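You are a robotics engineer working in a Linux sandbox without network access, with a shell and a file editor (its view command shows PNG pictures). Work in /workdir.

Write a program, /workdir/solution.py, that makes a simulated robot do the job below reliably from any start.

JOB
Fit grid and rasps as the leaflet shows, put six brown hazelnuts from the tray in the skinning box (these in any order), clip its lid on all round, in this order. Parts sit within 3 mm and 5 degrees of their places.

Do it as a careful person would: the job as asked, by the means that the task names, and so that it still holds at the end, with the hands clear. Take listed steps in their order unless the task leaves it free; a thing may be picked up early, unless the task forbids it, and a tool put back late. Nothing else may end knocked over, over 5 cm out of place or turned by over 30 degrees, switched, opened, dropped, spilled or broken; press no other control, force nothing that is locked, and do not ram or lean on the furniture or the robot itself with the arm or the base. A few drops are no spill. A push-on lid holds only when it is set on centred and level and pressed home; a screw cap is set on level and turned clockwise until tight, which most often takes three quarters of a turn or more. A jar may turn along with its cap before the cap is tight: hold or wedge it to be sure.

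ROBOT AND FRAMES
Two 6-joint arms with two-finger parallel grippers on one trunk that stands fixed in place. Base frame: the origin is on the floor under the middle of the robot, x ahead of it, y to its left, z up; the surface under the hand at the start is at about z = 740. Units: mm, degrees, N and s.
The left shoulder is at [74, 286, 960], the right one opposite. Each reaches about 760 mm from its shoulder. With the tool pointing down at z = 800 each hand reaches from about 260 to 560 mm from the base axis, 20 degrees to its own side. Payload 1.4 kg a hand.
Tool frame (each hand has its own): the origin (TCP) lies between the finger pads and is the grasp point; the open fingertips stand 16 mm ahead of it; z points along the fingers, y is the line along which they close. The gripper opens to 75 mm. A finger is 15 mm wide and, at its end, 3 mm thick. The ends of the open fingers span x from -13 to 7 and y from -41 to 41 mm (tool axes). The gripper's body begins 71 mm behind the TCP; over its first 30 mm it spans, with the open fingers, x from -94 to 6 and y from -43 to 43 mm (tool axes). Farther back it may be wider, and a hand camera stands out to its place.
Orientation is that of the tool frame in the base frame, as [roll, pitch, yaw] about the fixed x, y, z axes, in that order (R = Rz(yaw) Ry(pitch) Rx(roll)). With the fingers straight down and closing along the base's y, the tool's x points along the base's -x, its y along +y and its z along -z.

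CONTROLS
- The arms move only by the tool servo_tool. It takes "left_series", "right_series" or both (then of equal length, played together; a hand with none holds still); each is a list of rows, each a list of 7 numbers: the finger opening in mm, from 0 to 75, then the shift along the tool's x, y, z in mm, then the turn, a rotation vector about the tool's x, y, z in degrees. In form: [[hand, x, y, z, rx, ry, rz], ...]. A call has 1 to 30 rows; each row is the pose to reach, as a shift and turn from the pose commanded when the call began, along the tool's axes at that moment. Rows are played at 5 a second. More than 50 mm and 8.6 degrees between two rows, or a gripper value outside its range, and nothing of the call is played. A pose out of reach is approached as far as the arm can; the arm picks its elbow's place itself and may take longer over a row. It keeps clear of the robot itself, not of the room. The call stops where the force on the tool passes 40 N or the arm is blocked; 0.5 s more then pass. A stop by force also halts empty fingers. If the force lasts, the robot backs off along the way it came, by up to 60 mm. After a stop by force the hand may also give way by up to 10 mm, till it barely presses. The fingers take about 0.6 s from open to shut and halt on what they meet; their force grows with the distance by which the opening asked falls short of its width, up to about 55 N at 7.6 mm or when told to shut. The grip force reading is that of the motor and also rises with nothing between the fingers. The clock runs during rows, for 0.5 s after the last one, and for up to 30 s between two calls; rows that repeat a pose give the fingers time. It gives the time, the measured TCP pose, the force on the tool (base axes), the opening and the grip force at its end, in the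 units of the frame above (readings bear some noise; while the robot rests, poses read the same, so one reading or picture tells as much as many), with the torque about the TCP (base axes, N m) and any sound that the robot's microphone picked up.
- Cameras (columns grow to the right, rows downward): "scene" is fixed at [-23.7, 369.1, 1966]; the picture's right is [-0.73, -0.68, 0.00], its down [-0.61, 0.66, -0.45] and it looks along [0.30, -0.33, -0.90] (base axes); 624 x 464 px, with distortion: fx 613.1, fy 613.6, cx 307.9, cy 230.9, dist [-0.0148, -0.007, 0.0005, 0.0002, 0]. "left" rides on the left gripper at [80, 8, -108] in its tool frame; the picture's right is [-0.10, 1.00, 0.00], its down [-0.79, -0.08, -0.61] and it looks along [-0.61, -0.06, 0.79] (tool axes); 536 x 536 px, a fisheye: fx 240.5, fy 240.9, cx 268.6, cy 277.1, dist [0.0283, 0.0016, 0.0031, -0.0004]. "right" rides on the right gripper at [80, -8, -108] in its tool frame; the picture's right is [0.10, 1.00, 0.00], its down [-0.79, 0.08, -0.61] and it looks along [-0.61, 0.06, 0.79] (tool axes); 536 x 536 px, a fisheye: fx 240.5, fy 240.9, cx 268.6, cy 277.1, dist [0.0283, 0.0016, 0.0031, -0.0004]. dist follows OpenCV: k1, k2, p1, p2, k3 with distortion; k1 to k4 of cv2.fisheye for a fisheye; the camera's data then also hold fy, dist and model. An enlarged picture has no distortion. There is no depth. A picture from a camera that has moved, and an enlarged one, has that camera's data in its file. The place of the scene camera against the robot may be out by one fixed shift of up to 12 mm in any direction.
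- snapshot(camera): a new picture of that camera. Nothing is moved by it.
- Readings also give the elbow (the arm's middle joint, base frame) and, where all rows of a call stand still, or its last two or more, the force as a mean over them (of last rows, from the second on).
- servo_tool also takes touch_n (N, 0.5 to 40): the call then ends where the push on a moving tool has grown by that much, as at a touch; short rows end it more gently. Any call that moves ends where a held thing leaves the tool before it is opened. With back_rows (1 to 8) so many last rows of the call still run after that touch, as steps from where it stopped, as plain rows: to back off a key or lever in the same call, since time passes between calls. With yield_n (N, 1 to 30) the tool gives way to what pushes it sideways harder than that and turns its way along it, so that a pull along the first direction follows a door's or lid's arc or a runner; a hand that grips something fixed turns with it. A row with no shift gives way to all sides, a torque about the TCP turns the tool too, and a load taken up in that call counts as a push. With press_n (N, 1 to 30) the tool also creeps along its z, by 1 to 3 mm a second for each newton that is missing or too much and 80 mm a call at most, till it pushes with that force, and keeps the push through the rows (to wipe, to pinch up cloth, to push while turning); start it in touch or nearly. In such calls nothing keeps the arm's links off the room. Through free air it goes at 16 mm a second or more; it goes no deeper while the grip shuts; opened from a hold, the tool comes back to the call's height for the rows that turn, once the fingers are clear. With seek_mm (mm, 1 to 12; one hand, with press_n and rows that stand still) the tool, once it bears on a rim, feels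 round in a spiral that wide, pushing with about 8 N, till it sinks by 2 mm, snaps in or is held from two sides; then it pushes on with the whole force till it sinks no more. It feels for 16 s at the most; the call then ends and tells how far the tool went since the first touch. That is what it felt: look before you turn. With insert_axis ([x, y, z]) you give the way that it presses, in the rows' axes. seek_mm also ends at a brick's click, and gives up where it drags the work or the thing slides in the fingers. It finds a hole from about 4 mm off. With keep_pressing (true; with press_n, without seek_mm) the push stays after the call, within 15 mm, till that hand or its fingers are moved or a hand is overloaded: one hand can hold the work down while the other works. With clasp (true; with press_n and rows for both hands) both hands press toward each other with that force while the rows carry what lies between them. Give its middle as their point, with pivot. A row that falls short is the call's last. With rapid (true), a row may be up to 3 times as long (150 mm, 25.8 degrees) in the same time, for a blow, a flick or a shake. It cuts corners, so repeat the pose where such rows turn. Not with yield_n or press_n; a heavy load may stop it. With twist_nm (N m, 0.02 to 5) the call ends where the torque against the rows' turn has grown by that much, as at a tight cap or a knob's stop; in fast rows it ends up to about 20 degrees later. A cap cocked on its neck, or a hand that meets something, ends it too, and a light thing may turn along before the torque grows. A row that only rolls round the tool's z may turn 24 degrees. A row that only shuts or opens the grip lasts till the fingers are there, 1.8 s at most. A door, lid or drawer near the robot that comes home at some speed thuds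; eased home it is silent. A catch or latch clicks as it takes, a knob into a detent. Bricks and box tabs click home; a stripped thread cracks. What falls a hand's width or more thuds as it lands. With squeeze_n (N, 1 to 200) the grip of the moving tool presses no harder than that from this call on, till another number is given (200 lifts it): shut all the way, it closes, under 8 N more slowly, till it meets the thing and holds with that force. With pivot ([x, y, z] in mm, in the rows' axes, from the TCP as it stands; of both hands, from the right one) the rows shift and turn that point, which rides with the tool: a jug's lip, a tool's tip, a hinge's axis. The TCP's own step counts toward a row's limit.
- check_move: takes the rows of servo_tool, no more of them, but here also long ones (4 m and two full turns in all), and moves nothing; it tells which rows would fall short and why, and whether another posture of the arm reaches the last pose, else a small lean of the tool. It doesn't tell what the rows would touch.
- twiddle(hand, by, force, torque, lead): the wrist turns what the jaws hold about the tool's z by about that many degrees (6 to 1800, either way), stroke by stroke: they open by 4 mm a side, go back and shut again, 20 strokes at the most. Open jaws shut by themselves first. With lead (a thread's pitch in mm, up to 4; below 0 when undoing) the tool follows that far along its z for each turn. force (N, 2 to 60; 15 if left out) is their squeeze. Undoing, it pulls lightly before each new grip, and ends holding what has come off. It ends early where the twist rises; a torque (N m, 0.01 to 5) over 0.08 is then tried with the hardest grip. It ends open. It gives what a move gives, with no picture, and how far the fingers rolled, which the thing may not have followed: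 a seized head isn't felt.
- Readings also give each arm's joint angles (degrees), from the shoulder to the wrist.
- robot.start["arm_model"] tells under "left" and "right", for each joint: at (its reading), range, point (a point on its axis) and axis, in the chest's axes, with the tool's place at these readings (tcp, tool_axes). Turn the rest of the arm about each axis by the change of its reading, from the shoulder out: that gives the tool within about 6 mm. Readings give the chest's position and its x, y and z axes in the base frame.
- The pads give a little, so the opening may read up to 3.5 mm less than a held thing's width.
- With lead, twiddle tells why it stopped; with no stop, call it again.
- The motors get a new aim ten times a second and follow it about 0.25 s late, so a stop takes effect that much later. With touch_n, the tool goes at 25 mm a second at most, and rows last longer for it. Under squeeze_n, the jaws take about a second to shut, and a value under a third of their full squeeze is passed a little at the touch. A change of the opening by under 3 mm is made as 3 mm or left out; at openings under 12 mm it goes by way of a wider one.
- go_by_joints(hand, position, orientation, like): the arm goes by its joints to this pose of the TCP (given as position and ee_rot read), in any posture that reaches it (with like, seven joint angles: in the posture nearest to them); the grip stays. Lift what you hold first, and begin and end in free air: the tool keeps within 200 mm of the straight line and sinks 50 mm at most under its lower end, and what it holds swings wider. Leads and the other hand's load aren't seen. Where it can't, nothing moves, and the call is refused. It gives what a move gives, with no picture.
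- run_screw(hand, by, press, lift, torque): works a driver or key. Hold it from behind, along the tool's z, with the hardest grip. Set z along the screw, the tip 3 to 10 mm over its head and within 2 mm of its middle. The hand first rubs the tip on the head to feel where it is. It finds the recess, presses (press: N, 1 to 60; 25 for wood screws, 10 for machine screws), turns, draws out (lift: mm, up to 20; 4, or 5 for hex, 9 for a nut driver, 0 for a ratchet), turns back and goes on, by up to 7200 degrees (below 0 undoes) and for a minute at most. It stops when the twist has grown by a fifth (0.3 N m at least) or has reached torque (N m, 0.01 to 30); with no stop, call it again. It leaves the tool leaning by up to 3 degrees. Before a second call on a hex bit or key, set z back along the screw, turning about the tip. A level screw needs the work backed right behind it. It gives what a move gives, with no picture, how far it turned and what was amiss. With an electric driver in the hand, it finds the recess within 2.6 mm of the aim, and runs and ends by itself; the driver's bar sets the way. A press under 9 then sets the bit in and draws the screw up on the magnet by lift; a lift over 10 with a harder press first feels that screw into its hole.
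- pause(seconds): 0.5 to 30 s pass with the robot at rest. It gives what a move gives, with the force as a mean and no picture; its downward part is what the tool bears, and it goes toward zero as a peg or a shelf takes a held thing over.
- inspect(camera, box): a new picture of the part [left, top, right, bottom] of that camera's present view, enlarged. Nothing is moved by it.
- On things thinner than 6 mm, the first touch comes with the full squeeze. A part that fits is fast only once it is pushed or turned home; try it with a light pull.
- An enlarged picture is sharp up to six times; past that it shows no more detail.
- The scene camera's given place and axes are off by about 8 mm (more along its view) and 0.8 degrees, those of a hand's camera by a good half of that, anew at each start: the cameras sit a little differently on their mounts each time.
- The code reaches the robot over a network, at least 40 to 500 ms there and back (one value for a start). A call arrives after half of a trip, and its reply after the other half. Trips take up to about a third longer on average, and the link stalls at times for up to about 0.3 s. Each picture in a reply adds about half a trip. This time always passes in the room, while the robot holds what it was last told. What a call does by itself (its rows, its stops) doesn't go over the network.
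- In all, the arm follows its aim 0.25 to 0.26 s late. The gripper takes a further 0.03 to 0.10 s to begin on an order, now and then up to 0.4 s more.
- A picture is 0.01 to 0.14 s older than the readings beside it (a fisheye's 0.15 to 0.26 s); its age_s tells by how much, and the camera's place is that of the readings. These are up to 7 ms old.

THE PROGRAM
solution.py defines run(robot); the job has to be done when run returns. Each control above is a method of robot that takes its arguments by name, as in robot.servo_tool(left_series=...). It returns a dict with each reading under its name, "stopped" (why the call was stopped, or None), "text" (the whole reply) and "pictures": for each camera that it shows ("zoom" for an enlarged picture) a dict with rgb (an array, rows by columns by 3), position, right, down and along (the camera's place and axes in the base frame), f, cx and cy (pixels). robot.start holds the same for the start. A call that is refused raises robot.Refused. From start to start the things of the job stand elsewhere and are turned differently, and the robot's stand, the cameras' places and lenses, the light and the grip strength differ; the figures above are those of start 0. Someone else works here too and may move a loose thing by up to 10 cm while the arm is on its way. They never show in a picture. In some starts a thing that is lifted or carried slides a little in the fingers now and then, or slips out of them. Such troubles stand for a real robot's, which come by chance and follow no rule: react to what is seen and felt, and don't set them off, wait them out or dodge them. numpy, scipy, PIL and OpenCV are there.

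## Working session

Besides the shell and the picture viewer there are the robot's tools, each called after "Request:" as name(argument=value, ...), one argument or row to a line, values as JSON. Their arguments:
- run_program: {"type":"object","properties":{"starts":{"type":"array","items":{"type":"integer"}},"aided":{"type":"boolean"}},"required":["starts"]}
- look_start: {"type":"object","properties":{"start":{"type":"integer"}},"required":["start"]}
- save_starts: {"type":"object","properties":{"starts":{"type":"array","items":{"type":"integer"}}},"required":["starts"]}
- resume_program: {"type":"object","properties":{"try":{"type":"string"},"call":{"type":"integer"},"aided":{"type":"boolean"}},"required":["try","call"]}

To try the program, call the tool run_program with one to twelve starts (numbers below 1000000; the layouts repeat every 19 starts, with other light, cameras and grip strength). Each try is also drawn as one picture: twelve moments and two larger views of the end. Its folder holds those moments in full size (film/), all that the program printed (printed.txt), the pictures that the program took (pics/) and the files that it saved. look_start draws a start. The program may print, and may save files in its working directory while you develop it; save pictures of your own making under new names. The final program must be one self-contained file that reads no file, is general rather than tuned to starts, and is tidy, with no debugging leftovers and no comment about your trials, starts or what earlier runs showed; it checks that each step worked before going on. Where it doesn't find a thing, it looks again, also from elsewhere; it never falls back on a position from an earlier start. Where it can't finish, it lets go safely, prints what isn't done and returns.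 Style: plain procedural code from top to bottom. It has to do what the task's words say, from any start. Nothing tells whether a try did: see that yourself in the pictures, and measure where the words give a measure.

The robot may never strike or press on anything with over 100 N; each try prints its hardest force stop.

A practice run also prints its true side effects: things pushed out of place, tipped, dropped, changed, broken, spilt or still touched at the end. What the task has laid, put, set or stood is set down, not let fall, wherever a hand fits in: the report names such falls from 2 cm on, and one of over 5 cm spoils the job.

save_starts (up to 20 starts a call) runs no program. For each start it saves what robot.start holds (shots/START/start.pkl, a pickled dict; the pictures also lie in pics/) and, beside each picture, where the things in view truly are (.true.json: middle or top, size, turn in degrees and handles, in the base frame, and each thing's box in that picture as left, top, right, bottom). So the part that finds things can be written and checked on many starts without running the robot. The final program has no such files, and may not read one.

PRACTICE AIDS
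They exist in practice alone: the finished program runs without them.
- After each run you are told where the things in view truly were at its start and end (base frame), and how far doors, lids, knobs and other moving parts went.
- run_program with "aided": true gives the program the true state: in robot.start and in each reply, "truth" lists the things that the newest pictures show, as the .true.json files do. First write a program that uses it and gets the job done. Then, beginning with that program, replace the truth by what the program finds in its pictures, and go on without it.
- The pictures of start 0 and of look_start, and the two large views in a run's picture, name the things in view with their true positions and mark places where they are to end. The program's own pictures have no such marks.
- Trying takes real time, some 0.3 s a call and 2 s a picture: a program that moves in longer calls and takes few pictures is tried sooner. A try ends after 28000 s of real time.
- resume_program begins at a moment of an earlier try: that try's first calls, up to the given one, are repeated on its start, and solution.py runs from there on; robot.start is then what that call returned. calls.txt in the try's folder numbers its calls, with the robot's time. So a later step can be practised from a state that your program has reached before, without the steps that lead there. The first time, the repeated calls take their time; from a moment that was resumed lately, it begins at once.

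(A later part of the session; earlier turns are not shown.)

```bash
cd /workdir && cat src/e_room.py src/f_move.py src/g_look.py
```

```text
# ------------------------------------------------------------------ room to move

def walls(a, b, thickness, height):
    return ([((s * (a - thickness), s * a), (-b, b), (0, height)) for s in (1, -1)]
            + [((-a, a), (s * (b - thickness), s * b), (0, height)) for s in (1, -1)])


BULK = dict(box=walls(85, 55, 3, 70) + [((-85, 85), (-55, 55), (0, 15))],
            grid=[((-63, 63), (-50.5, 50.5), (0, 11)), ((-6.5, 6.5), (-6.5, 6.5), (0, 48))],
            rasp=[((-2, 2), (-51, 51), (0, 56)), ((2, 22), (-2, 2), (30, 56))],
            lid=[((-90, 90), (-60, 60), (0, 10)), ((-119, 119), (-28, 28), (2, 8)), ((-45, 45), (-89, 89), (2, 8)),
                 ((-30, 30), (-7, 7), (10, 34))],
            rack=[((-55, 55), (-40, 40), (0, 38))],
            tray=walls(90, 75, 14, 16),
            nut=[((-7, 7), (-7, 7), (-7, 7))])
STAND = (np.eye(4), ((-300, 135), (-450, 450), (0, 895)))
FOREARM = ((0, 275), (-40, 40), (25, 95))
WRIST = ((-35, 105), (-40, 40), (-105, 30))
GRIPPER = [((-97, 7), (-45, 45), (-125, -62)), ((-72, -16), (-28, 28), (-195, -125)), ((0, 97), (-20, 20), (-130, -102))]


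def kind_of(name):
    return name.split()[-1]


def spaced(first, last, spacing):
    return np.linspace(first, last, 2 + int(np.max(norm(np.subtract(last, first), axis=-1)) / spacing))


def skin(first, last, spacing):
    """Points on the four sides between two four-cornered cross-sections."""
    return np.vstack([spaced(section[k - 1], section[k], spacing)[1:]
                      for section in spaced(first, last, spacing) for k in range(4)])


def block_skin(xs, ys, zs, spacing):
    return skin(*(block((x,), ys, zs)[[0, 1, 3, 2]] for x in xs), spacing)


def hand_points(gap):
    parts = [block_skin(*sides, 20) for sides in GRIPPER]
    for finger in finger_sections(gap):
        parts += [skin(finger[0], finger[2], 5), skin(finger[2], finger[3], 9)]
    return np.vstack(parts)


def arm_blocks(hand, q=None):
    elbow, forearm, _, tool = true_links(hand, q)
    slices = [np.linspace(finger[0], finger[3], 4)[k:k + 2].reshape(-1, 3)
              for finger in finger_sections(arms[hand]["gap"]) for k in range(3)]
    fingers = [np.c_[part.min(0), part.max(0)] for part in slices]
    return [(elbow, FOREARM), (forearm, WRIST)] + [(tool, sides) for sides in GRIPPER + fingers]


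def thing_blocks(name, T=None):
    return [(pose_of(name) if T is None else T, sides) for sides in BULK[kind_of(name)]]


def obstacles(*without):
    """Blocks, each with its frame, that a hand must keep off: the stand, the table, the leaflet and the things."""
    leaflet = [(state["leaflet"] @ spin(Y, 32), ((0, 200), (-600, 600), (-100, 340)))] if "leaflet" in state else []
    return ([STAND, (shift(z=TABLE), ((-2000, 2000), (-2000, 2000), (-500, 0)))] + leaflet
            + [part for name in things if name not in without for part in thing_blocks(name)]
            + [(shift(*nut), BULK["nut"][0]) for nut in state["nuts"]])


def distance_to(points, blocks):
    """For each set of points, the least distance (up to 40 mm) to any of the blocks."""
    least = np.full(points.shape[:-2], 40.0)
    for T, sides in blocks:
        low, high = np.sort(sides).T
        beyond = abs(apply(inv(T @ shift(*(low + high) / 2)), points)) - (high - low) / 2
        least = np.minimum(least, np.maximum(np.maximum(beyond[..., 0], beyond[..., 1]), beyond[..., 2]).min(-1))
    return least


def thing_points(name):
    return np.vstack([block_skin(*sides, 12) for sides in BULK[kind_of(name)]])


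def carrier_of(name):
    return things[name]["carrier"] if name in things else None


def held_by(carrier):
    return [name for name in things if carrier_of(name) == carrier]


def in_box():
    return ["box"] + held_by("box")


def free_hands():
    return [hand for hand in SIDE if not held_by(hand)]


def clearance(hand, q, gap, blocks, load=()):
    points = np.vstack([hand_points(gap)] + [apply(inv(tool_pose(hand)) @ pose_of(name), thing_points(name))
                                             for name in load])
    _, forearm, _, tool = true_links(hand, q)
    return distance_to(np.concatenate([apply(tool, points), apply(forearm, block_skin(*WRIST, 40))], -2), blocks)


def awkwardness(hand, poses, gap, blocks, cost=0.0, most=400):
    """Adds to each pose's cost for nearness to joint limits and to obstacles; infinite where it can't be taken."""
    q = joints_for(hand, poses)
    room = joint_room(q)
    cost = cost + np.where(room > 0, 20 / (abs(room) + 4), np.inf) + (q[:, 4] / 50) ** 2
    best = np.argsort(cost)[:min(most, np.isfinite(cost).sum())]
    total = np.full(len(poses), np.inf)
    if len(best):
        free = clearance(hand, q[best], gap, blocks)
        total[best] = cost[best] + np.where(free > 1.5, 12 / np.maximum(free, 1.5), np.inf)
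    return total


# ------------------------------------------------------------------ moving

def require(condition, complaint):
    if not condition:
        raise RuntimeError(complaint)


def take_readings(reply):
    for hand, arm in arms.items():
        roll, pitch, yaw = reply[hand + "_ee_rot"]
        read = shift(*reply[hand + "_position"]) @ spin(Z, yaw) @ spin(Y, pitch) @ spin(X, roll)
        arm.update(read=read, q=solve_joints(inv(FOOT[hand]) @ read), gap=reply[hand + "_finger_gap"],
                   force=np.array(reply[hand + "_ft_force"]))


def picture_pose(picture):
    T = shift(*picture["position"])
    T[:3, :3] = Rotation.from_matrix(np.array([picture[axis] for axis in ("right", "down", "along")]).T).as_matrix()
    return T


def begin(robot):
    things.clear()
    arms.update(left={}, right={})
    state.clear()
    state.update(robot=robot, errors=np.zeros(6 * len(SLOT)), cover=np.eye(6 * len(SLOT)), sounds="", nuts=[],
                 surveys=0, calibrated=False, delivered=0, filled=False, snapped=False)
    take_readings(robot.start)
    for hand, arm in arms.items():
        lens = robot.start["pictures"][hand]
        arm.update(aim=arm["q"], trim=0.0, opening=min(arm["gap"], 75.0), lens=lens,
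                   mount=inv(arm["read"]) @ picture_pose(lens))
        for kind, (value, spread) in ARM_ERRORS.items():
            reset((hand, kind), spread, value)


def play(hand, path, openings=None, **options):
    """Plays rows of joint angles and rests at the last. Tells whether they were played to their end."""
    arm = arms[hand]
    openings = np.broadcast_to(arm["opening"] if openings is None else openings, len(path))
    rows = np.c_[openings, path][[*range(len(path)), -1]]
    for part in np.array_split(rows, 1 + len(rows) // 22):
        steps = step_of(inv(links(arm["aim"])[-1]) @ links(part[:, 1:])[-1])
        reply = state["robot"].servo_tool(**{hand + "_series": np.c_[part[:, 0], steps].tolist()}, **options)
        take_readings(reply)
        state["sounds"] += "".join(line for line in reply["text"].splitlines() if line.startswith("heard"))
        forget_play(hand, 0.85 * np.exp(-abs(part[-1, 1:] - arm["aim"]).max() / 20))
        arm.update(aim=arm["q"] if reply["stopped"] else part[-1, 1:], opening=part[-1, 0])
        if reply["stopped"]:
            return False
    return True


def straight(start, end, pace):
    """Poses along a straight line, at most pace millimetres apart."""
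    step = step_of(inv(start) @ end)
    rows = 1 + int(max(norm(step[:3]) / pace, norm(step[3:]) / min(7.5, pace / 2)))
    return start @ step_pose(np.linspace(0, step, rows + 1)[1:])


def follow(hand, poses):
    """Goes through poses from where the tool really stands, leading each joint by its friction. Gives the miss."""
    arm, path = arms[hand], joints_for(hand, poses)
    require(joint_room(path).min() > -3, "a pose is out of the arm's reach")
    aims = path + arm["trim"] + FRICTION * np.clip((path[-1] - arm["q"]) / 0.15, -1, 1)
    require(play(hand, np.vstack([joint_path([arm["aim"], aims[0]]), aims[1:], aims[-1:]])), "the arm was stopped")
    miss = (tool_pose(hand) - poses[-1])[:3, 3]
    if norm(miss) < 3.5:
        arm["trim"] = np.clip(0.9 * arm["trim"] + 0.3 * (path[-1] - arm["q"]), -0.4, 0.4)
    return miss


def slide(hand, T, pace=10.0):
    return follow(hand, straight(tool_pose(hand), T, pace))


def settle(hand, T, tolerance=1.5):
    for _ in range(3):
        if norm(slide(hand, T)) < tolerance:
            return


def press_down(hand, T, force):
    return play(hand, np.linspace(arms[hand]["aim"], pushing(hand, T, -force * UP), 6)[1:])


def set_fingers(hand, opening, **options):
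    play(hand, [arms[hand]["aim"]] * 2, opening, **options)


def joint_path(corners):
    """Rows along straight lines in joint space, each within the limits of a row."""
    path = []
    for start, end in zip(corners, corners[1:]):
        tool = links(np.linspace(start, end, 31))[-1]
        steps = step_of(inv(tool[:-1]) @ tool[1:]) * 30
        rows = 1 + int(max(norm(steps[:, :3], axis=1).max() / 28, norm(steps[:, 3:], axis=1).max() / 7.5))
        path += list(np.linspace(start, end, rows + 1)[1:])


def travel(hand, T):
    """Takes a hand, with what it holds, to a pose by the lowest way that keeps clear of everything."""
    start, end, load = arms[hand]["aim"], joints_for(hand, T), held_by(hand)
    require(joint_room(end) > -3, "a pose is out of the arm's reach")
    blocks, gap = obstacles(*load) + arm_blocks(OTHER[hand]), max(arms[hand]["gap"], arms[hand]["opening"])
    ends = clearance(hand, [start, end], gap, blocks, load)
    random = np.random.default_rng(0)
    for size in np.linspace(0, 1, 60):
        detours = size * (random.uniform(0, 1, (2, 1)) * (0, -70, 25, 20, 0, 0) + random.normal(0, 10, (2, 6)))
        corners = np.clip(np.linspace(start, end, 9)[[1, 7]] + detours, LOWEST - 3, HIGHEST + 3)
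        path = joint_path([start, *corners, end] if size else [start, end])
        fine = np.vstack([(np.vstack([start, path[:-1]]) + path) / 2, path])
        away = norm(links(fine)[-1][:, None, :3, 3] - links([start, end])[-1][:, :3, 3], axis=2)
        if np.all(clearance(hand, fine, gap, blocks, load) > np.minimum(18, (ends - 3 + away / 8).min(1))):
            require(play(hand, path), "the arm was stopped on its way")
            return
    raise RuntimeError("no free way was found for the arm")


LOOKOUTS = ((330, 200, 990, 0), (430, 90, 985, 22), (460, 330, 995, 14))


def lookout(hand, k):
    x, y, z, tilt = LOOKOUTS[k]
    return shift(x, y * SIDE[hand], z) @ spin(Y, -tilt) @ DOWN


def park(hand):
    """Takes a hand out of the other's way; with a load it stays over the table."""
    T = lookout(hand, 0) if held_by(hand) else tool_pose(hand, (40 * SIDE[hand], 0, 105, 65, 0, 0))
    if norm(step_of(inv(T) @ tool_pose(hand))) > 20:
        travel(hand, T)


# ------------------------------------------------------------------ looking

def take_picture(hand, points=None, margin=12):
    """A picture from a hand's camera, enlarged round the given points of the room where that gains detail."""
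    lens, picture = arms[hand]["lens"], None
    if points is not None:
        pixels = project(lens, apply(inv(camera_pose(hand)), points))
        centre = np.array([lens["cx"], lens["cy"]])
        low, high = np.clip([pixels.min(0) - margin, pixels.max(0) + margin], centre - 200, centre + 200)
        half = max((high - low).max() / 2, 40)
        middle = np.clip((low + high) / 2, centre - 200 + half, centre + 200 - half)
        if half < 160:
            box = [int(v) for v in (*(middle - half), *(middle + half))]
            picture = state["robot"].inspect(camera=hand, box=box)["pictures"]["zoom"]
    picture = picture or state["robot"].snapshot(camera=hand)["pictures"][hand]
    camera = camera_pose(hand)
    grippers = [faces_of(apply(inv(camera) @ tool_pose(owner), solid)) for owner in SIDE
                for solid in finger_solids(arms[owner]["gap"]) + [block((-100, 8), (-62, 62), (-200, -58))]]
    return situate(dict(picture, hand=hand, q=arms[hand]["q"], grippers=grippers,
                        float=picture["rgb"].astype(np.float32)))


def situate(picture):
    """Notes in a picture where, by the present estimate, its camera stood and where the box's walls veil it."""
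    camera = camera_pose(picture["hand"], picture["q"])
    picture.update(pose=camera, veil=solids_of(things.keys() & {"box"}, camera))
    return picture


def solids_of(names, camera, margin=0.0):
    return [faces_of(apply(inv(camera) @ T, block(*sides))) - (0, 0, 0, margin)
            for name in names for T, sides in thing_blocks(name)]


def model_of(name):
    return things[name].get("model", MODELS[kind_of(name)])


def screens_for(picture, name):
    """The solids, in the camera's frame, that may hide a thing: the two grippers and the other parts."""
    others = [other for other in things if other != name and kind_of(other) in ("grid", "rasp", "rack", "lid")]
    box = solids_of(things.keys() & {"box"}, picture["pose"], 2.0) if name in RASPS else []
    return picture["grippers"] + solids_of(others, picture["pose"]) + box


def measure(picture, name):
    """Fits a thing to a picture near where it is expected, and corrects the estimate. Gives the edges found."""
    def predict(errors):
        return inv(camera_pose(picture["hand"], picture["q"], errors)) @ pose_of(name, errors)

    model, screens = model_of(name), screens_for(picture, name)
    cover = uncertainty(predict) + np.diag([0.7, 0.7, 0.7, 0.3, 0.3, 0.3]) ** 2
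    guesses = [predict(state["errors"])]
    if np.trace(cover) > 8:
        guesses.append(search(picture, model, guesses[0], np.linalg.cholesky(cover), screens)[0])
    reaches = (2.5, 2, 1.2, 1.2) if name == "grid" else (4, 3, 2, 1.2, 1.2)
    fit = max((refine(picture, model, T, cover, screens, reaches) for T in guesses), key=lambda fit: fit["share"])
    return fit["count"] if fit["share"] > 0.62 and absorb(predict, fit) else 0


def picture_of(hand, *names):
    return take_picture(hand, np.vstack([apply(pose_of(name), model_of(name)["corners"]) for name in names]))


def track(picture, name):
    """Measures a thing that may have been nudged along the table, alone or with the box."""
    mover = "box" if things[name]["carrier"] == "box" else name
    for spread in (0.4, 4.0):
        before = state["cover"].copy()
        loosen(mover, spread * np.array([1, 1, 0, 0, 0, 0.6]), shift(*pose_of(mover)[:3, 3]))
        if measure(picture, name):
            return True
        state["cover"] = before
    return False


def spots_on(name, a, b, height):
    return apply(pose_of(name), block(np.arange(-a, a + 1, 1.5), np.arange(-b, b + 1, 1.5), (height,)))


def track_nut(picture, colour):
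    found = find_nuts([picture], spots_on("nut", 10, 10, 0), colour)
    if found:
        believe("nut", shift(*found[0]), np.ones(6))
    return bool(found)


def find_again(hand, *names):
    """Measures things in one new picture. Tells whether the first of them was there."""
    picture = picture_of(hand, *names)
    if names == ("nut",):
        return any(track_nut(picture, colour) for colour in ("brown", "reddish"))
    return [track(picture, name) for name in names][0]


def find_camera(hand):
    """Measures where the camera sits on its mount, from a picture of the fingertips."""
    def predict(errors):
        return inv(camera_mount(hand, errors))

    picture = take_picture(hand, apply(tool_pose(hand), block((-30, 7), (-48, 48), (-25, 16))))
    model = make_model("dark", finger_solids(arms[hand]["gap"]), piece=4.0)
    T = predict(state["errors"])
    screens = [faces_of(apply(T, block((-100, 8), (-70, 70), (-130, -22))))]
    cover = uncertainty(predict) + np.diag([0.5, 0.5, 0.5, 0.05, 0.05, 0.05]) ** 2
    T = search(picture, model, T, np.linalg.cholesky(cover), screens, (5, 2.5))[0]
    fit = refine(picture, model, T, cover, screens, (2, 1.2, 0.8, 0.8))
    return fit["share"] > 0.75 and absorb(predict, fit)


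def view(T, hands=SIDE, roll=None):
    """Takes a camera close to a pose, straight above it or with the wrist rolled as told. Gives the hand."""
    yaw, tilt, lean, back = combinations(range(0, 360, 15), range(-20, 50, 10), (-20, 0, 20), (90, 120, 160, 220, 300))
    place = T[:2, 3]
    poses = shift(*place, TABLE + 35) @ pinch(yaw, tilt, 16) @ spin(X, lean) @ shift(-30, 0, -back)
    choices = []
    for hand in hands:
        cost = abs(back - 110) / 30 + np.where(poses[:, 2, 3] > TABLE + 110, 0, np.inf)
        if roll is None:
            cost += norm((poses @ camera_mount(hand))[:, :2, 3] - place, axis=1) / 15
        else:
            cost += ((joints_for(hand, poses)[:, 5] - roll) / 30) ** 2
        cost = awkwardness(hand, poses, arms[hand]["opening"], obstacles(), cost)
        choices.append((cost.min(), hand, cost.argmin()))
    cost, hand, k = min(choices)
    require(np.isfinite(cost), "no camera can get near enough")
    park(OTHER[hand])
    travel(hand, poses[k])
    return hand
```

```bash
cd /workdir && cat src/h_find.py src/j_run.py
```

```text
# ------------------------------------------------------------------ finding the things

FLAT = np.array([1, 1, 0.02, 0.02, 0.02, 0.8])
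FREE = np.ones(6)
VOXEL = 4.0
SPACE = np.stack(np.meshgrid(np.arange(100, 900, VOXEL), np.arange(-600, 760, VOXEL),
                             TABLE + np.arange(0, 116, VOXEL), indexing="ij"), -1).astype(np.float32)


def filled(xs, ys, zs, spacing):
    return block(*(np.linspace(low, high, 1 + int(np.ceil((high - low) / spacing))) for low, high in (xs, ys, zs)))


def outline(a, b, z, spacing):
    corners = block((-a, a), (-b, b), (z,))[[0, 1, 3, 2]]
    return np.vstack([spaced(corners[k - 1], corners[k], spacing)[1:-1] for k in range(4)])


def probes(colour, height, inside, outside):
    """Points that have a thing's colour and points round it that have not; each group weighs the same."""
    weights = [np.full(len(group), sign / len(group) / len(groups))
               for sign, groups in ((1, inside), (-1, outside)) for group in groups]
    return dict(colour=colour, height=height, points=np.vstack(inside + outside), weights=np.concatenate(weights))


def on_hinges(xs, ys):
    return np.vstack([apply(hinge, block(xs, half * np.array(ys), (1,))) for hinge, half in HINGES])


PROBES = dict(
    grid=probes("teal", 10, [outline(58, 46, 10, 16), filled((-40, 40), (-30, 30), (10, 10), 20)],
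                [outline(71, 58, 10, 16)]),
    lid=probes("teal", 24, [on_hinges((4, 18), (-0.7, 0.7)), on_hinges((11,), (-0.6, -0.2, 0.2, 0.6)),
                            filled((-26, 26), (0, 0), (16, 30), 14)],
               [outline(65, 35, 8, 25), on_hinges((34,), (-0.5, 0.5)), on_hinges((12,), (-1.3, 1.3))]),
    box=probes("pale", 32, [outline(79, 49, 66, 20), outline(79, 49, 4, 20)],
               [outline(97, 67, 70, 20), outline(93, 63, 0, 20)]),
    tray=probes("pale", 8, [outline(82, 67, 12, 20), outline(70, 55, 4, 20)], [outline(98, 83, 12, 20)]),
    rack=probes("walnut", 8, [outline(50, 35, 8, 14), filled((-30, 30), (-20, 20), (8, 8), 20)],
                [outline(62, 47, 8, 14)]),
    leaflet=probes("pale", 16, [filled((8, 8), (-200, 200), (8, 8), 20),
                                apply(spin(Y, 35), block((0,), (-200, 200), (30, 60, 90, 120)))],
                   [filled((-12, -12), (-200, 200), (0, 0), 20), block((0, 20, 40), (-225, 225), (0,))]))


def sightlines(picture):
    """Notes where each point of the space lies in a picture, and whether a gripper or its load hides it."""
    loads = solids_of(held_by("left") + held_by("right"), situate(picture)["pose"], 5)
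    coarse = SPACE[::3, ::3, ::3]
    shown = in_view(picture, coarse.reshape(-1, 3) + VOXEL, loads)[1].reshape(coarse.shape[:3])
    picture.update(shown=shown[np.ix_(*(np.arange(n) // 3 for n in SPACE.shape[:3]))],
                   pixels=project(picture, apply(inv(picture["pose"]), SPACE)).astype(np.float32))
    return picture


def evidence(pictures, colour):
    """For each point of the space over the table, how well the pictures agree that it has the colour."""
    total, count, least = 0.0, 0.0, 1.0
    for picture in pictures:
        like = sample(cv2.GaussianBlur(colour_map(picture, colour), (0, 0), 1.2), picture["pixels"])
        total, count = total + like * picture["shown"], count + picture["shown"]
        least = np.minimum(least, np.where(picture["shown"], like, 1))
    doubt = np.maximum(0.3, min(2, len(pictures)) - count)
    return (0.7 * total + 0.3 * least * count + 0.5 * doubt * (colour == "pale")) / (count + doubt)


def scatter(spots, weights, count):
    """Upright poses, turned at random, on spots drawn by their weights."""
    random, chance = np.random.default_rng(0), weights.ravel().astype(float) ** 4 + 1e-9
    spots = spots.reshape(-1, 3)[random.choice(len(chance), count, p=chance / chance.sum())]
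    return shift(*spots.T) @ spin(Z, random.uniform(0, 360, count))


def climb(rate, poses, freedom, least, most, symmetric=False):
    """Improves the best poses by ever smaller random steps. Gives the distinct ones that rate above the least."""
    random, scores = np.random.default_rng(0), rate(poses)
    for count, size in ((800, 9), (500, 7), (300, 5), (200, 4), (200, 3), (150, 2), (150, 2), (150, 1)):
        poses = poses[np.argsort(-scores)[:count]]
        steps = random.normal(0, size, (16 * len(poses), 6)) * freedom
        steps[::16] = 0
        tries = np.repeat(poses, 16, 0) @ step_pose(steps)
        scores = rate(tries).reshape(-1, 16)
        poses, scores = tries[16 * np.arange(len(poses)) + scores.argmax(1)], scores.max(1)
    found = []
    while len(found) < most and scores.max() > least:
        found.append(poses[scores.argmax()])
        alike = (poses[:, :3, :2] * found[-1][:3, :2]).sum((1, 2))
        near = norm((poses - found[-1])[:, :3, 3], axis=1) < 15
        scores[near & ((abs(alike) if symmetric else alike) > 1.9)] = least
    return found


def guesses(kind, pictures, heights=(0,), freedom=FLAT):
    """The likeliest poses of a thing that stands at one of the heights, clear of the large things on the table."""
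    def rate(poses):
        cells = np.rint((apply(poses, probe["points"]) - SPACE[0, 0, 0]) / VOXEL).astype(int)
        cells = np.ravel_multi_index(np.moveaxis(cells, -1, 0), volume.shape, "clip")
        scores = volume.ravel()[cells] @ probe["weights"]
        for place in taken:
            scores *= norm((poses - place)[:, :3, 3] * (1, 1, 8), axis=1) > 90
        if kind == "leaflet":
            away = (poses - pose_of("box"))[:, :3, 3]
            scores *= (poses[:, 0, 0] > 0.8) & ((away * poses[:, :3, 0]).sum(1) > 45) & (norm(away, axis=1) < 380)
        return scores

    probe = PROBES[kind]
    taken = [pose_of(name) for name in ("grid", "lid", "box", "tray")
             if name != kind and name in things and not things[name]["carrier"]]
    volume = evidence(pictures, probe["colour"])
    poses = [scatter(SPACE[:, :, 0] + height * UP, volume[:, :, round((height + probe["height"]) / VOXEL)], 60000)
             for height in heights]
    return climb(rate, np.concatenate(poses), freedom, 0.15, 8 if kind == "tray" else 4, True)


def silhouette(picture, name):
    mask = np.zeros(picture["rgb"].shape[:2], np.uint8)
    for T, sides in thing_blocks(name):
        pixels = project(picture, apply(inv(picture["pose"]) @ T, block_skin(*sides, 25)))
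        cv2.fillConvexPoly(mask, cv2.convexHull(np.clip(pixels, -9999, 9999).round().astype(np.int32)), 1)
    return cv2.dilate(mask, np.ones((3, 3)))


def rasp_guesses(pictures, others):
    """The poses at which a rasp explains most orange that the other rasps don't, and covers least else."""
    def rate(poses):
        total = 0.0
        for picture, gain in zip(pictures, gains):
            local = inv(picture["pose"]) @ poses
            facing = abs(unit(np.einsum("nji,nj->ni", local[:, :3, :3], local[:, :3, 3])))
            for points, areas in parts:
                total += sample(gain, project(picture, apply(local, points))).mean(1) * (facing @ areas)
        lowest = apply(poses, block((0,), (-51, 51), (-28, 28)))[..., 2].min(1) - TABLE
        resting = ramp(lowest, -14, 0) * (0.7 + 0.3 * ramp(lowest, 25, 9))
        return total * resting * (0.8 + 0.2 * ramp(tilt_of(poses), 30, 0))

    parts = [(filled((0, 0), (-46, 46), (-23, 23), 12), (5712, 224, 408)),
             (filled((8, 19), (0, 0), (6, 24), 10), (0, 400, 80))]
    gains = []
    for picture in pictures:
        orange = colour_map(picture, "orange")
        hidden = np.max([colour_map(picture, "dark"), colour_map(picture, "walnut"), silhouette(picture, "box")], 0)
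        gain = orange - (1 - orange) ** 2 * (1.6 - 1.1 * hidden)
        for other in others:
            gain = np.minimum(gain, 1 - silhouette(picture, other))
        gains.append(np.pad(cv2.GaussianBlur(gain, (0, 0), 1.0)[1:-1, 1:-1], 1))
    poses = scatter(SPACE, evidence(pictures, "orange"), 24000)
    poses[:12000] = poses[:12000] @ spin(Y, np.tile((0, 0, -90, 56), 3000))
    poses[12000:, :3, :3] = Rotation.random(12000, 0).as_matrix()
    found = climb(rate, poses, FREE, 800, 3)
    if found:
        flips = np.array(found)[:, None] @ step_pose(np.c_[np.zeros((4, 3)), 180 * np.eye(4, 3)])
        found = climb(rate, np.repeat(flips.reshape(-1, 4, 4), 5, 0), 0.4 * FREE, 800, 4)
    return [T @ shift(z=-28) for T in found]


def remeasure(picture, name):
    """Measures a thing in a picture that was taken earlier, in another posture."""
    forget_play(picture["hand"], 0)
    count = measure(situate(picture), name)
    forget_play(picture["hand"], 0)
    return count


def settle_on(name, pictures, poses, spread, witness=None):
    """Believes the pose at which most edges of a thing, or of what rides on it, are found. Tells whether any are."""
    def estimate():
        return {key: state[key].copy() for key in ("errors", "cover")}, {key: dict(things[key]) for key in things}

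    def restore(errors, beliefs):
        state.update({key: errors[key].copy() for key in errors})
        things.clear()
        things.update({key: dict(beliefs[key]) for key in beliefs})

    results = [(25, estimate())]
    for T in poses:
        believe(name, T, spread)
        nearest = sorted(pictures, key=lambda picture: norm((picture["pose"] - T)[:3, 3]))[:5]
        count = sum(remeasure(picture, witness or name) for picture in nearest)
        results.append((count * 0.97 ** len(results), estimate()))
        restore(*results[0][1])
    best = max(results, key=lambda result: result[0])
    restore(*best[1])
    return best is not results[0]


def survey_pictures():
    """Pictures of the whole table from three places with each hand; each survey takes them from other places."""
    pictures, random = [], np.random.default_rng(state["surveys"])
    for hand in SIDE:
        park(OTHER[hand])
        if not held_by(hand):
            arms[hand]["opening"] = 75.0
        for k in range(len(LOOKOUTS)):
            travel(hand, shift(*random.uniform(-20, 30, 2) * (state["surveys"] > 0)) @ lookout(hand, k))
            pictures.append(take_picture(hand))
    state["surveys"] += 1
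    return [sightlines(picture) for picture in pictures]


def align_cameras(pictures):
    """Makes the first pictures agree with each other, by the grid and the lid that stand out in each of them."""
    for name in ("grid", "lid"):
        for picture in pictures:
            if settle_on(name, [picture], guesses(name, [picture])[:1], (30, 30, 0.2, 0.1, 0.1, 6)):
                break
        for other in pictures:
            if name in things and other is not picture:
                remeasure(other, name)
        for picture in pictures:
            sightlines(picture)


def as_before(name, poses):
    """The pose that a thing had, and new poses turned the way round that is nearest to it."""
    if name not in things:
        return poses
    before = pose_of(name)
    return [before] + [T @ spin(Z, 180 * (T[:3, 0] @ before[:3, 0] < 0)) for T in poses]


def lay_in_box(name):
    """Lets a part ride with the box if it lies over it."""
    if np.all(abs(apply(inv(pose_of("box")) @ pose_of(name), (0, 0, 20))[:2]) < (85, 55)):
        believe(name, pose_of(name), FREE, "box")


def find_box(pictures):
    witness = "lid" if "lid" in in_box() else "box"
    poses = guesses("box", pictures) + (guesses("lid", pictures, (65,)) if witness == "lid" else [])
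    poses = [upright(T) for T in as_before("box", poses)]
    found = settle_on("box", pictures, poses, 5 * FLAT, witness)
    if witness == "lid" and not found:
        del things["lid"]
    require(found, "the box isn't found")


def find_flat_part(name, pictures):
    if not settle_on(name, pictures, as_before(name, guesses(name, pictures)), 5 * FLAT):
        require(settle_on(name, pictures, guesses(name, pictures, (8, 28, 48, 68), FREE), 4 * FREE),
                f"the {name} isn't found")
    lay_in_box(name)


def find_surroundings(pictures):
    """Finds the tray, by the nuts in it, and the rack and the leaflet, which the hands have to keep off."""
    def nuts_in(T):
        spots = apply(T, filled((-75, 75), (-60, 60), (9, 9), 3))
        return sum(len(find_nuts(pictures, spots, colour)) for colour in ("brown", "dark"))

    trays = [T for T in guesses("tray", pictures) if nuts_in(T) > 1]
    found = settle_on("tray", pictures, trays[:2] or as_before("tray", []), 5 * FLAT)
    for T in guesses("rack", pictures)[:1]:
        believe("rack", upright(T), FLAT)
    for T in guesses("leaflet", pictures)[:1]:
        state["leaflet"] = upright(T)
    require(found or "tray" in things, "the tray isn't found")


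def find_rasps(pictures):
    """Finds the loose rasps, each in turn with the other set aside, first from afar and then from close by."""
    def guess(name):
        poses = rasp_guesses(pictures, (things.keys() & RASPS) - {name})
        require(poses, f"the {name} isn't found")
        believe(name, poses[0], 4 * FREE)
        return poses

    loose = [name for name in RASPS if not carrier_of(name)]
    for name in loose:
        things.pop(name, None)
    for name in loose + loose[:-1]:
        guess(name)
    if state["calibrated"]:
        for name, roll in itertools.product(loose, (None, 50)):
            hand = view(pose_of(name), free_hands(), roll)
            pictures = pictures + [sightlines(take_picture(hand))]
        for name in loose:
            require(settle_on(name, pictures, guess(name), 3 * FREE), f"the {name} isn't found")
            lay_in_box(name)


def check_box():
    """Looks into the box from above, forgets the parts that aren't where they were put, and gives the picture."""
    picture = picture_of(view(pose_of("box"), free_hands()), "box")
    require(track(picture, "box"), "the box isn't where it was")
    for name in held_by("box"):
        believe(name, pose_of(name), 2 * FREE, "box")
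        if not measure(situate(picture), name):
            del things[name]
    return picture


def survey():
    """Looks over the whole table and finds every thing that no hand holds."""
    pictures = survey_pictures()
    if "box" not in things:
        align_cameras(pictures)
    find_box(pictures)
    find_surroundings(pictures)
    if held_by("box") and "lid" not in in_box():
        pictures.append(sightlines(check_box()))
    for name in ("grid", "lid"):
        if not carrier_of(name):
            find_flat_part(name, pictures)
    find_rasps([sightlines(picture) for picture in pictures])
    if "table" not in state:
        points = np.vstack([apply(pose_of(name), thing_points(name)) for name in things])
        state["table"] = ConvexHull(points[:, :2]).equations


def calibrate():
    """Learns each arm's errors from close looks at the grid and the box with the wrist rolled both ways."""
    for hand in SIDE:
        arms[hand]["opening"] = 16
        seen = [measure(picture_of(view(pose_of(name), [hand], roll), name), name) > 0
                for name, roll in (("grid", 0), ("box", -60), ("box", 60), ("grid", 30))]
        require(find_camera(hand) + sum(seen) > 3, f"the {hand} camera doesn't find the things from close by")
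    state["calibrated"] = True
    del state["table"]
    survey()


# ------------------------------------------------------------------ the job

def put_box_back():
    """Slides the closed box back to where it stood, as near as a hand can."""
    def rate(places):
        return norm(step_of(inv(state["home"]) @ places) / (10, 10, 10, 6, 6, 6), axis=-1) ** 2

    for _ in range(2):
        if rate(pose_of("box")) > 12:
            slide_box(rate)
    del state["home"]


def back_off(hand, keep):
    """Takes a hand up into free air after a mishap. It keeps what it still holds, or else sets it down."""
    arm = arms[hand]
    for name in held_by(hand):
        if arm["gap"] < arm["width"] / 2:
            del things[name]
    if not held_by(hand) and arm["opening"] < arm["gap"] + 1:
        slide(hand, tool_pose(hand))
        set_fingers(hand, min(75.0, arm["gap"] + 8))
    height = TABLE + 150 - tool_pose(hand)[2, 3]
    for T in (shift(z=height) @ tool_pose(hand), tool_pose(hand) @ shift(z=-50)):
        if height > 0 and joint_room(joints_for(hand, T)) > 0:
            slide(hand, T)
            break
    if held_by(hand) and not keep:
        put_down(hand, *held_by(hand))


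def steps_left():
    """What is still to be done, in order: each step's wording, its function and its arguments."""
    closed = state["snapped"] and is_fitted("lid")
    steps = [(state["calibrated"], "measure the arms", calibrate),
             *[(is_fitted(name), f"fit the {name}", fit_part, name) for name in ("grid", *RASPS)],
             (state["filled"], "put the nuts in", fill_box),
             (closed, "press the lid on", fit_lid),
             (closed and min(things["lid"]["clips"]) > 0, "close the clips", clip_lid),
             ("home" not in state, "slide the box back", put_box_back)]
    return [step for done, *step in steps if not done]


def run(robot):
    begin(robot)
    for hand in SIDE:
        find_camera(hand)
    troubles = []
    while len(troubles) < 12:
        try:
            for hand in SIDE:
                back_off(hand, keep=len(troubles) < 2 or troubles[-1] != troubles[-2])
            if "nut" in things and not carrier_of("nut"):
                del things["nut"]
            survey()
            while steps_left():
                require(things.keys() >= {"grid", "lid", *RASPS}, "a part isn't where it was put")
                _, step, *arguments = steps_left()[0]
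                step(*arguments)
            break
        except (RuntimeError, robot.Refused) as trouble:
            troubles.append(str(trouble))
            print("Trying again:", trouble)
    for hand in SIDE:
        try:
            back_off(hand, keep=False)
            park(hand)
        except (RuntimeError, robot.Refused) as trouble:
            print(f"The {hand} hand stays where it is:", trouble)
    for wording, *_ in steps_left():
        print("Not done:", wording)
```

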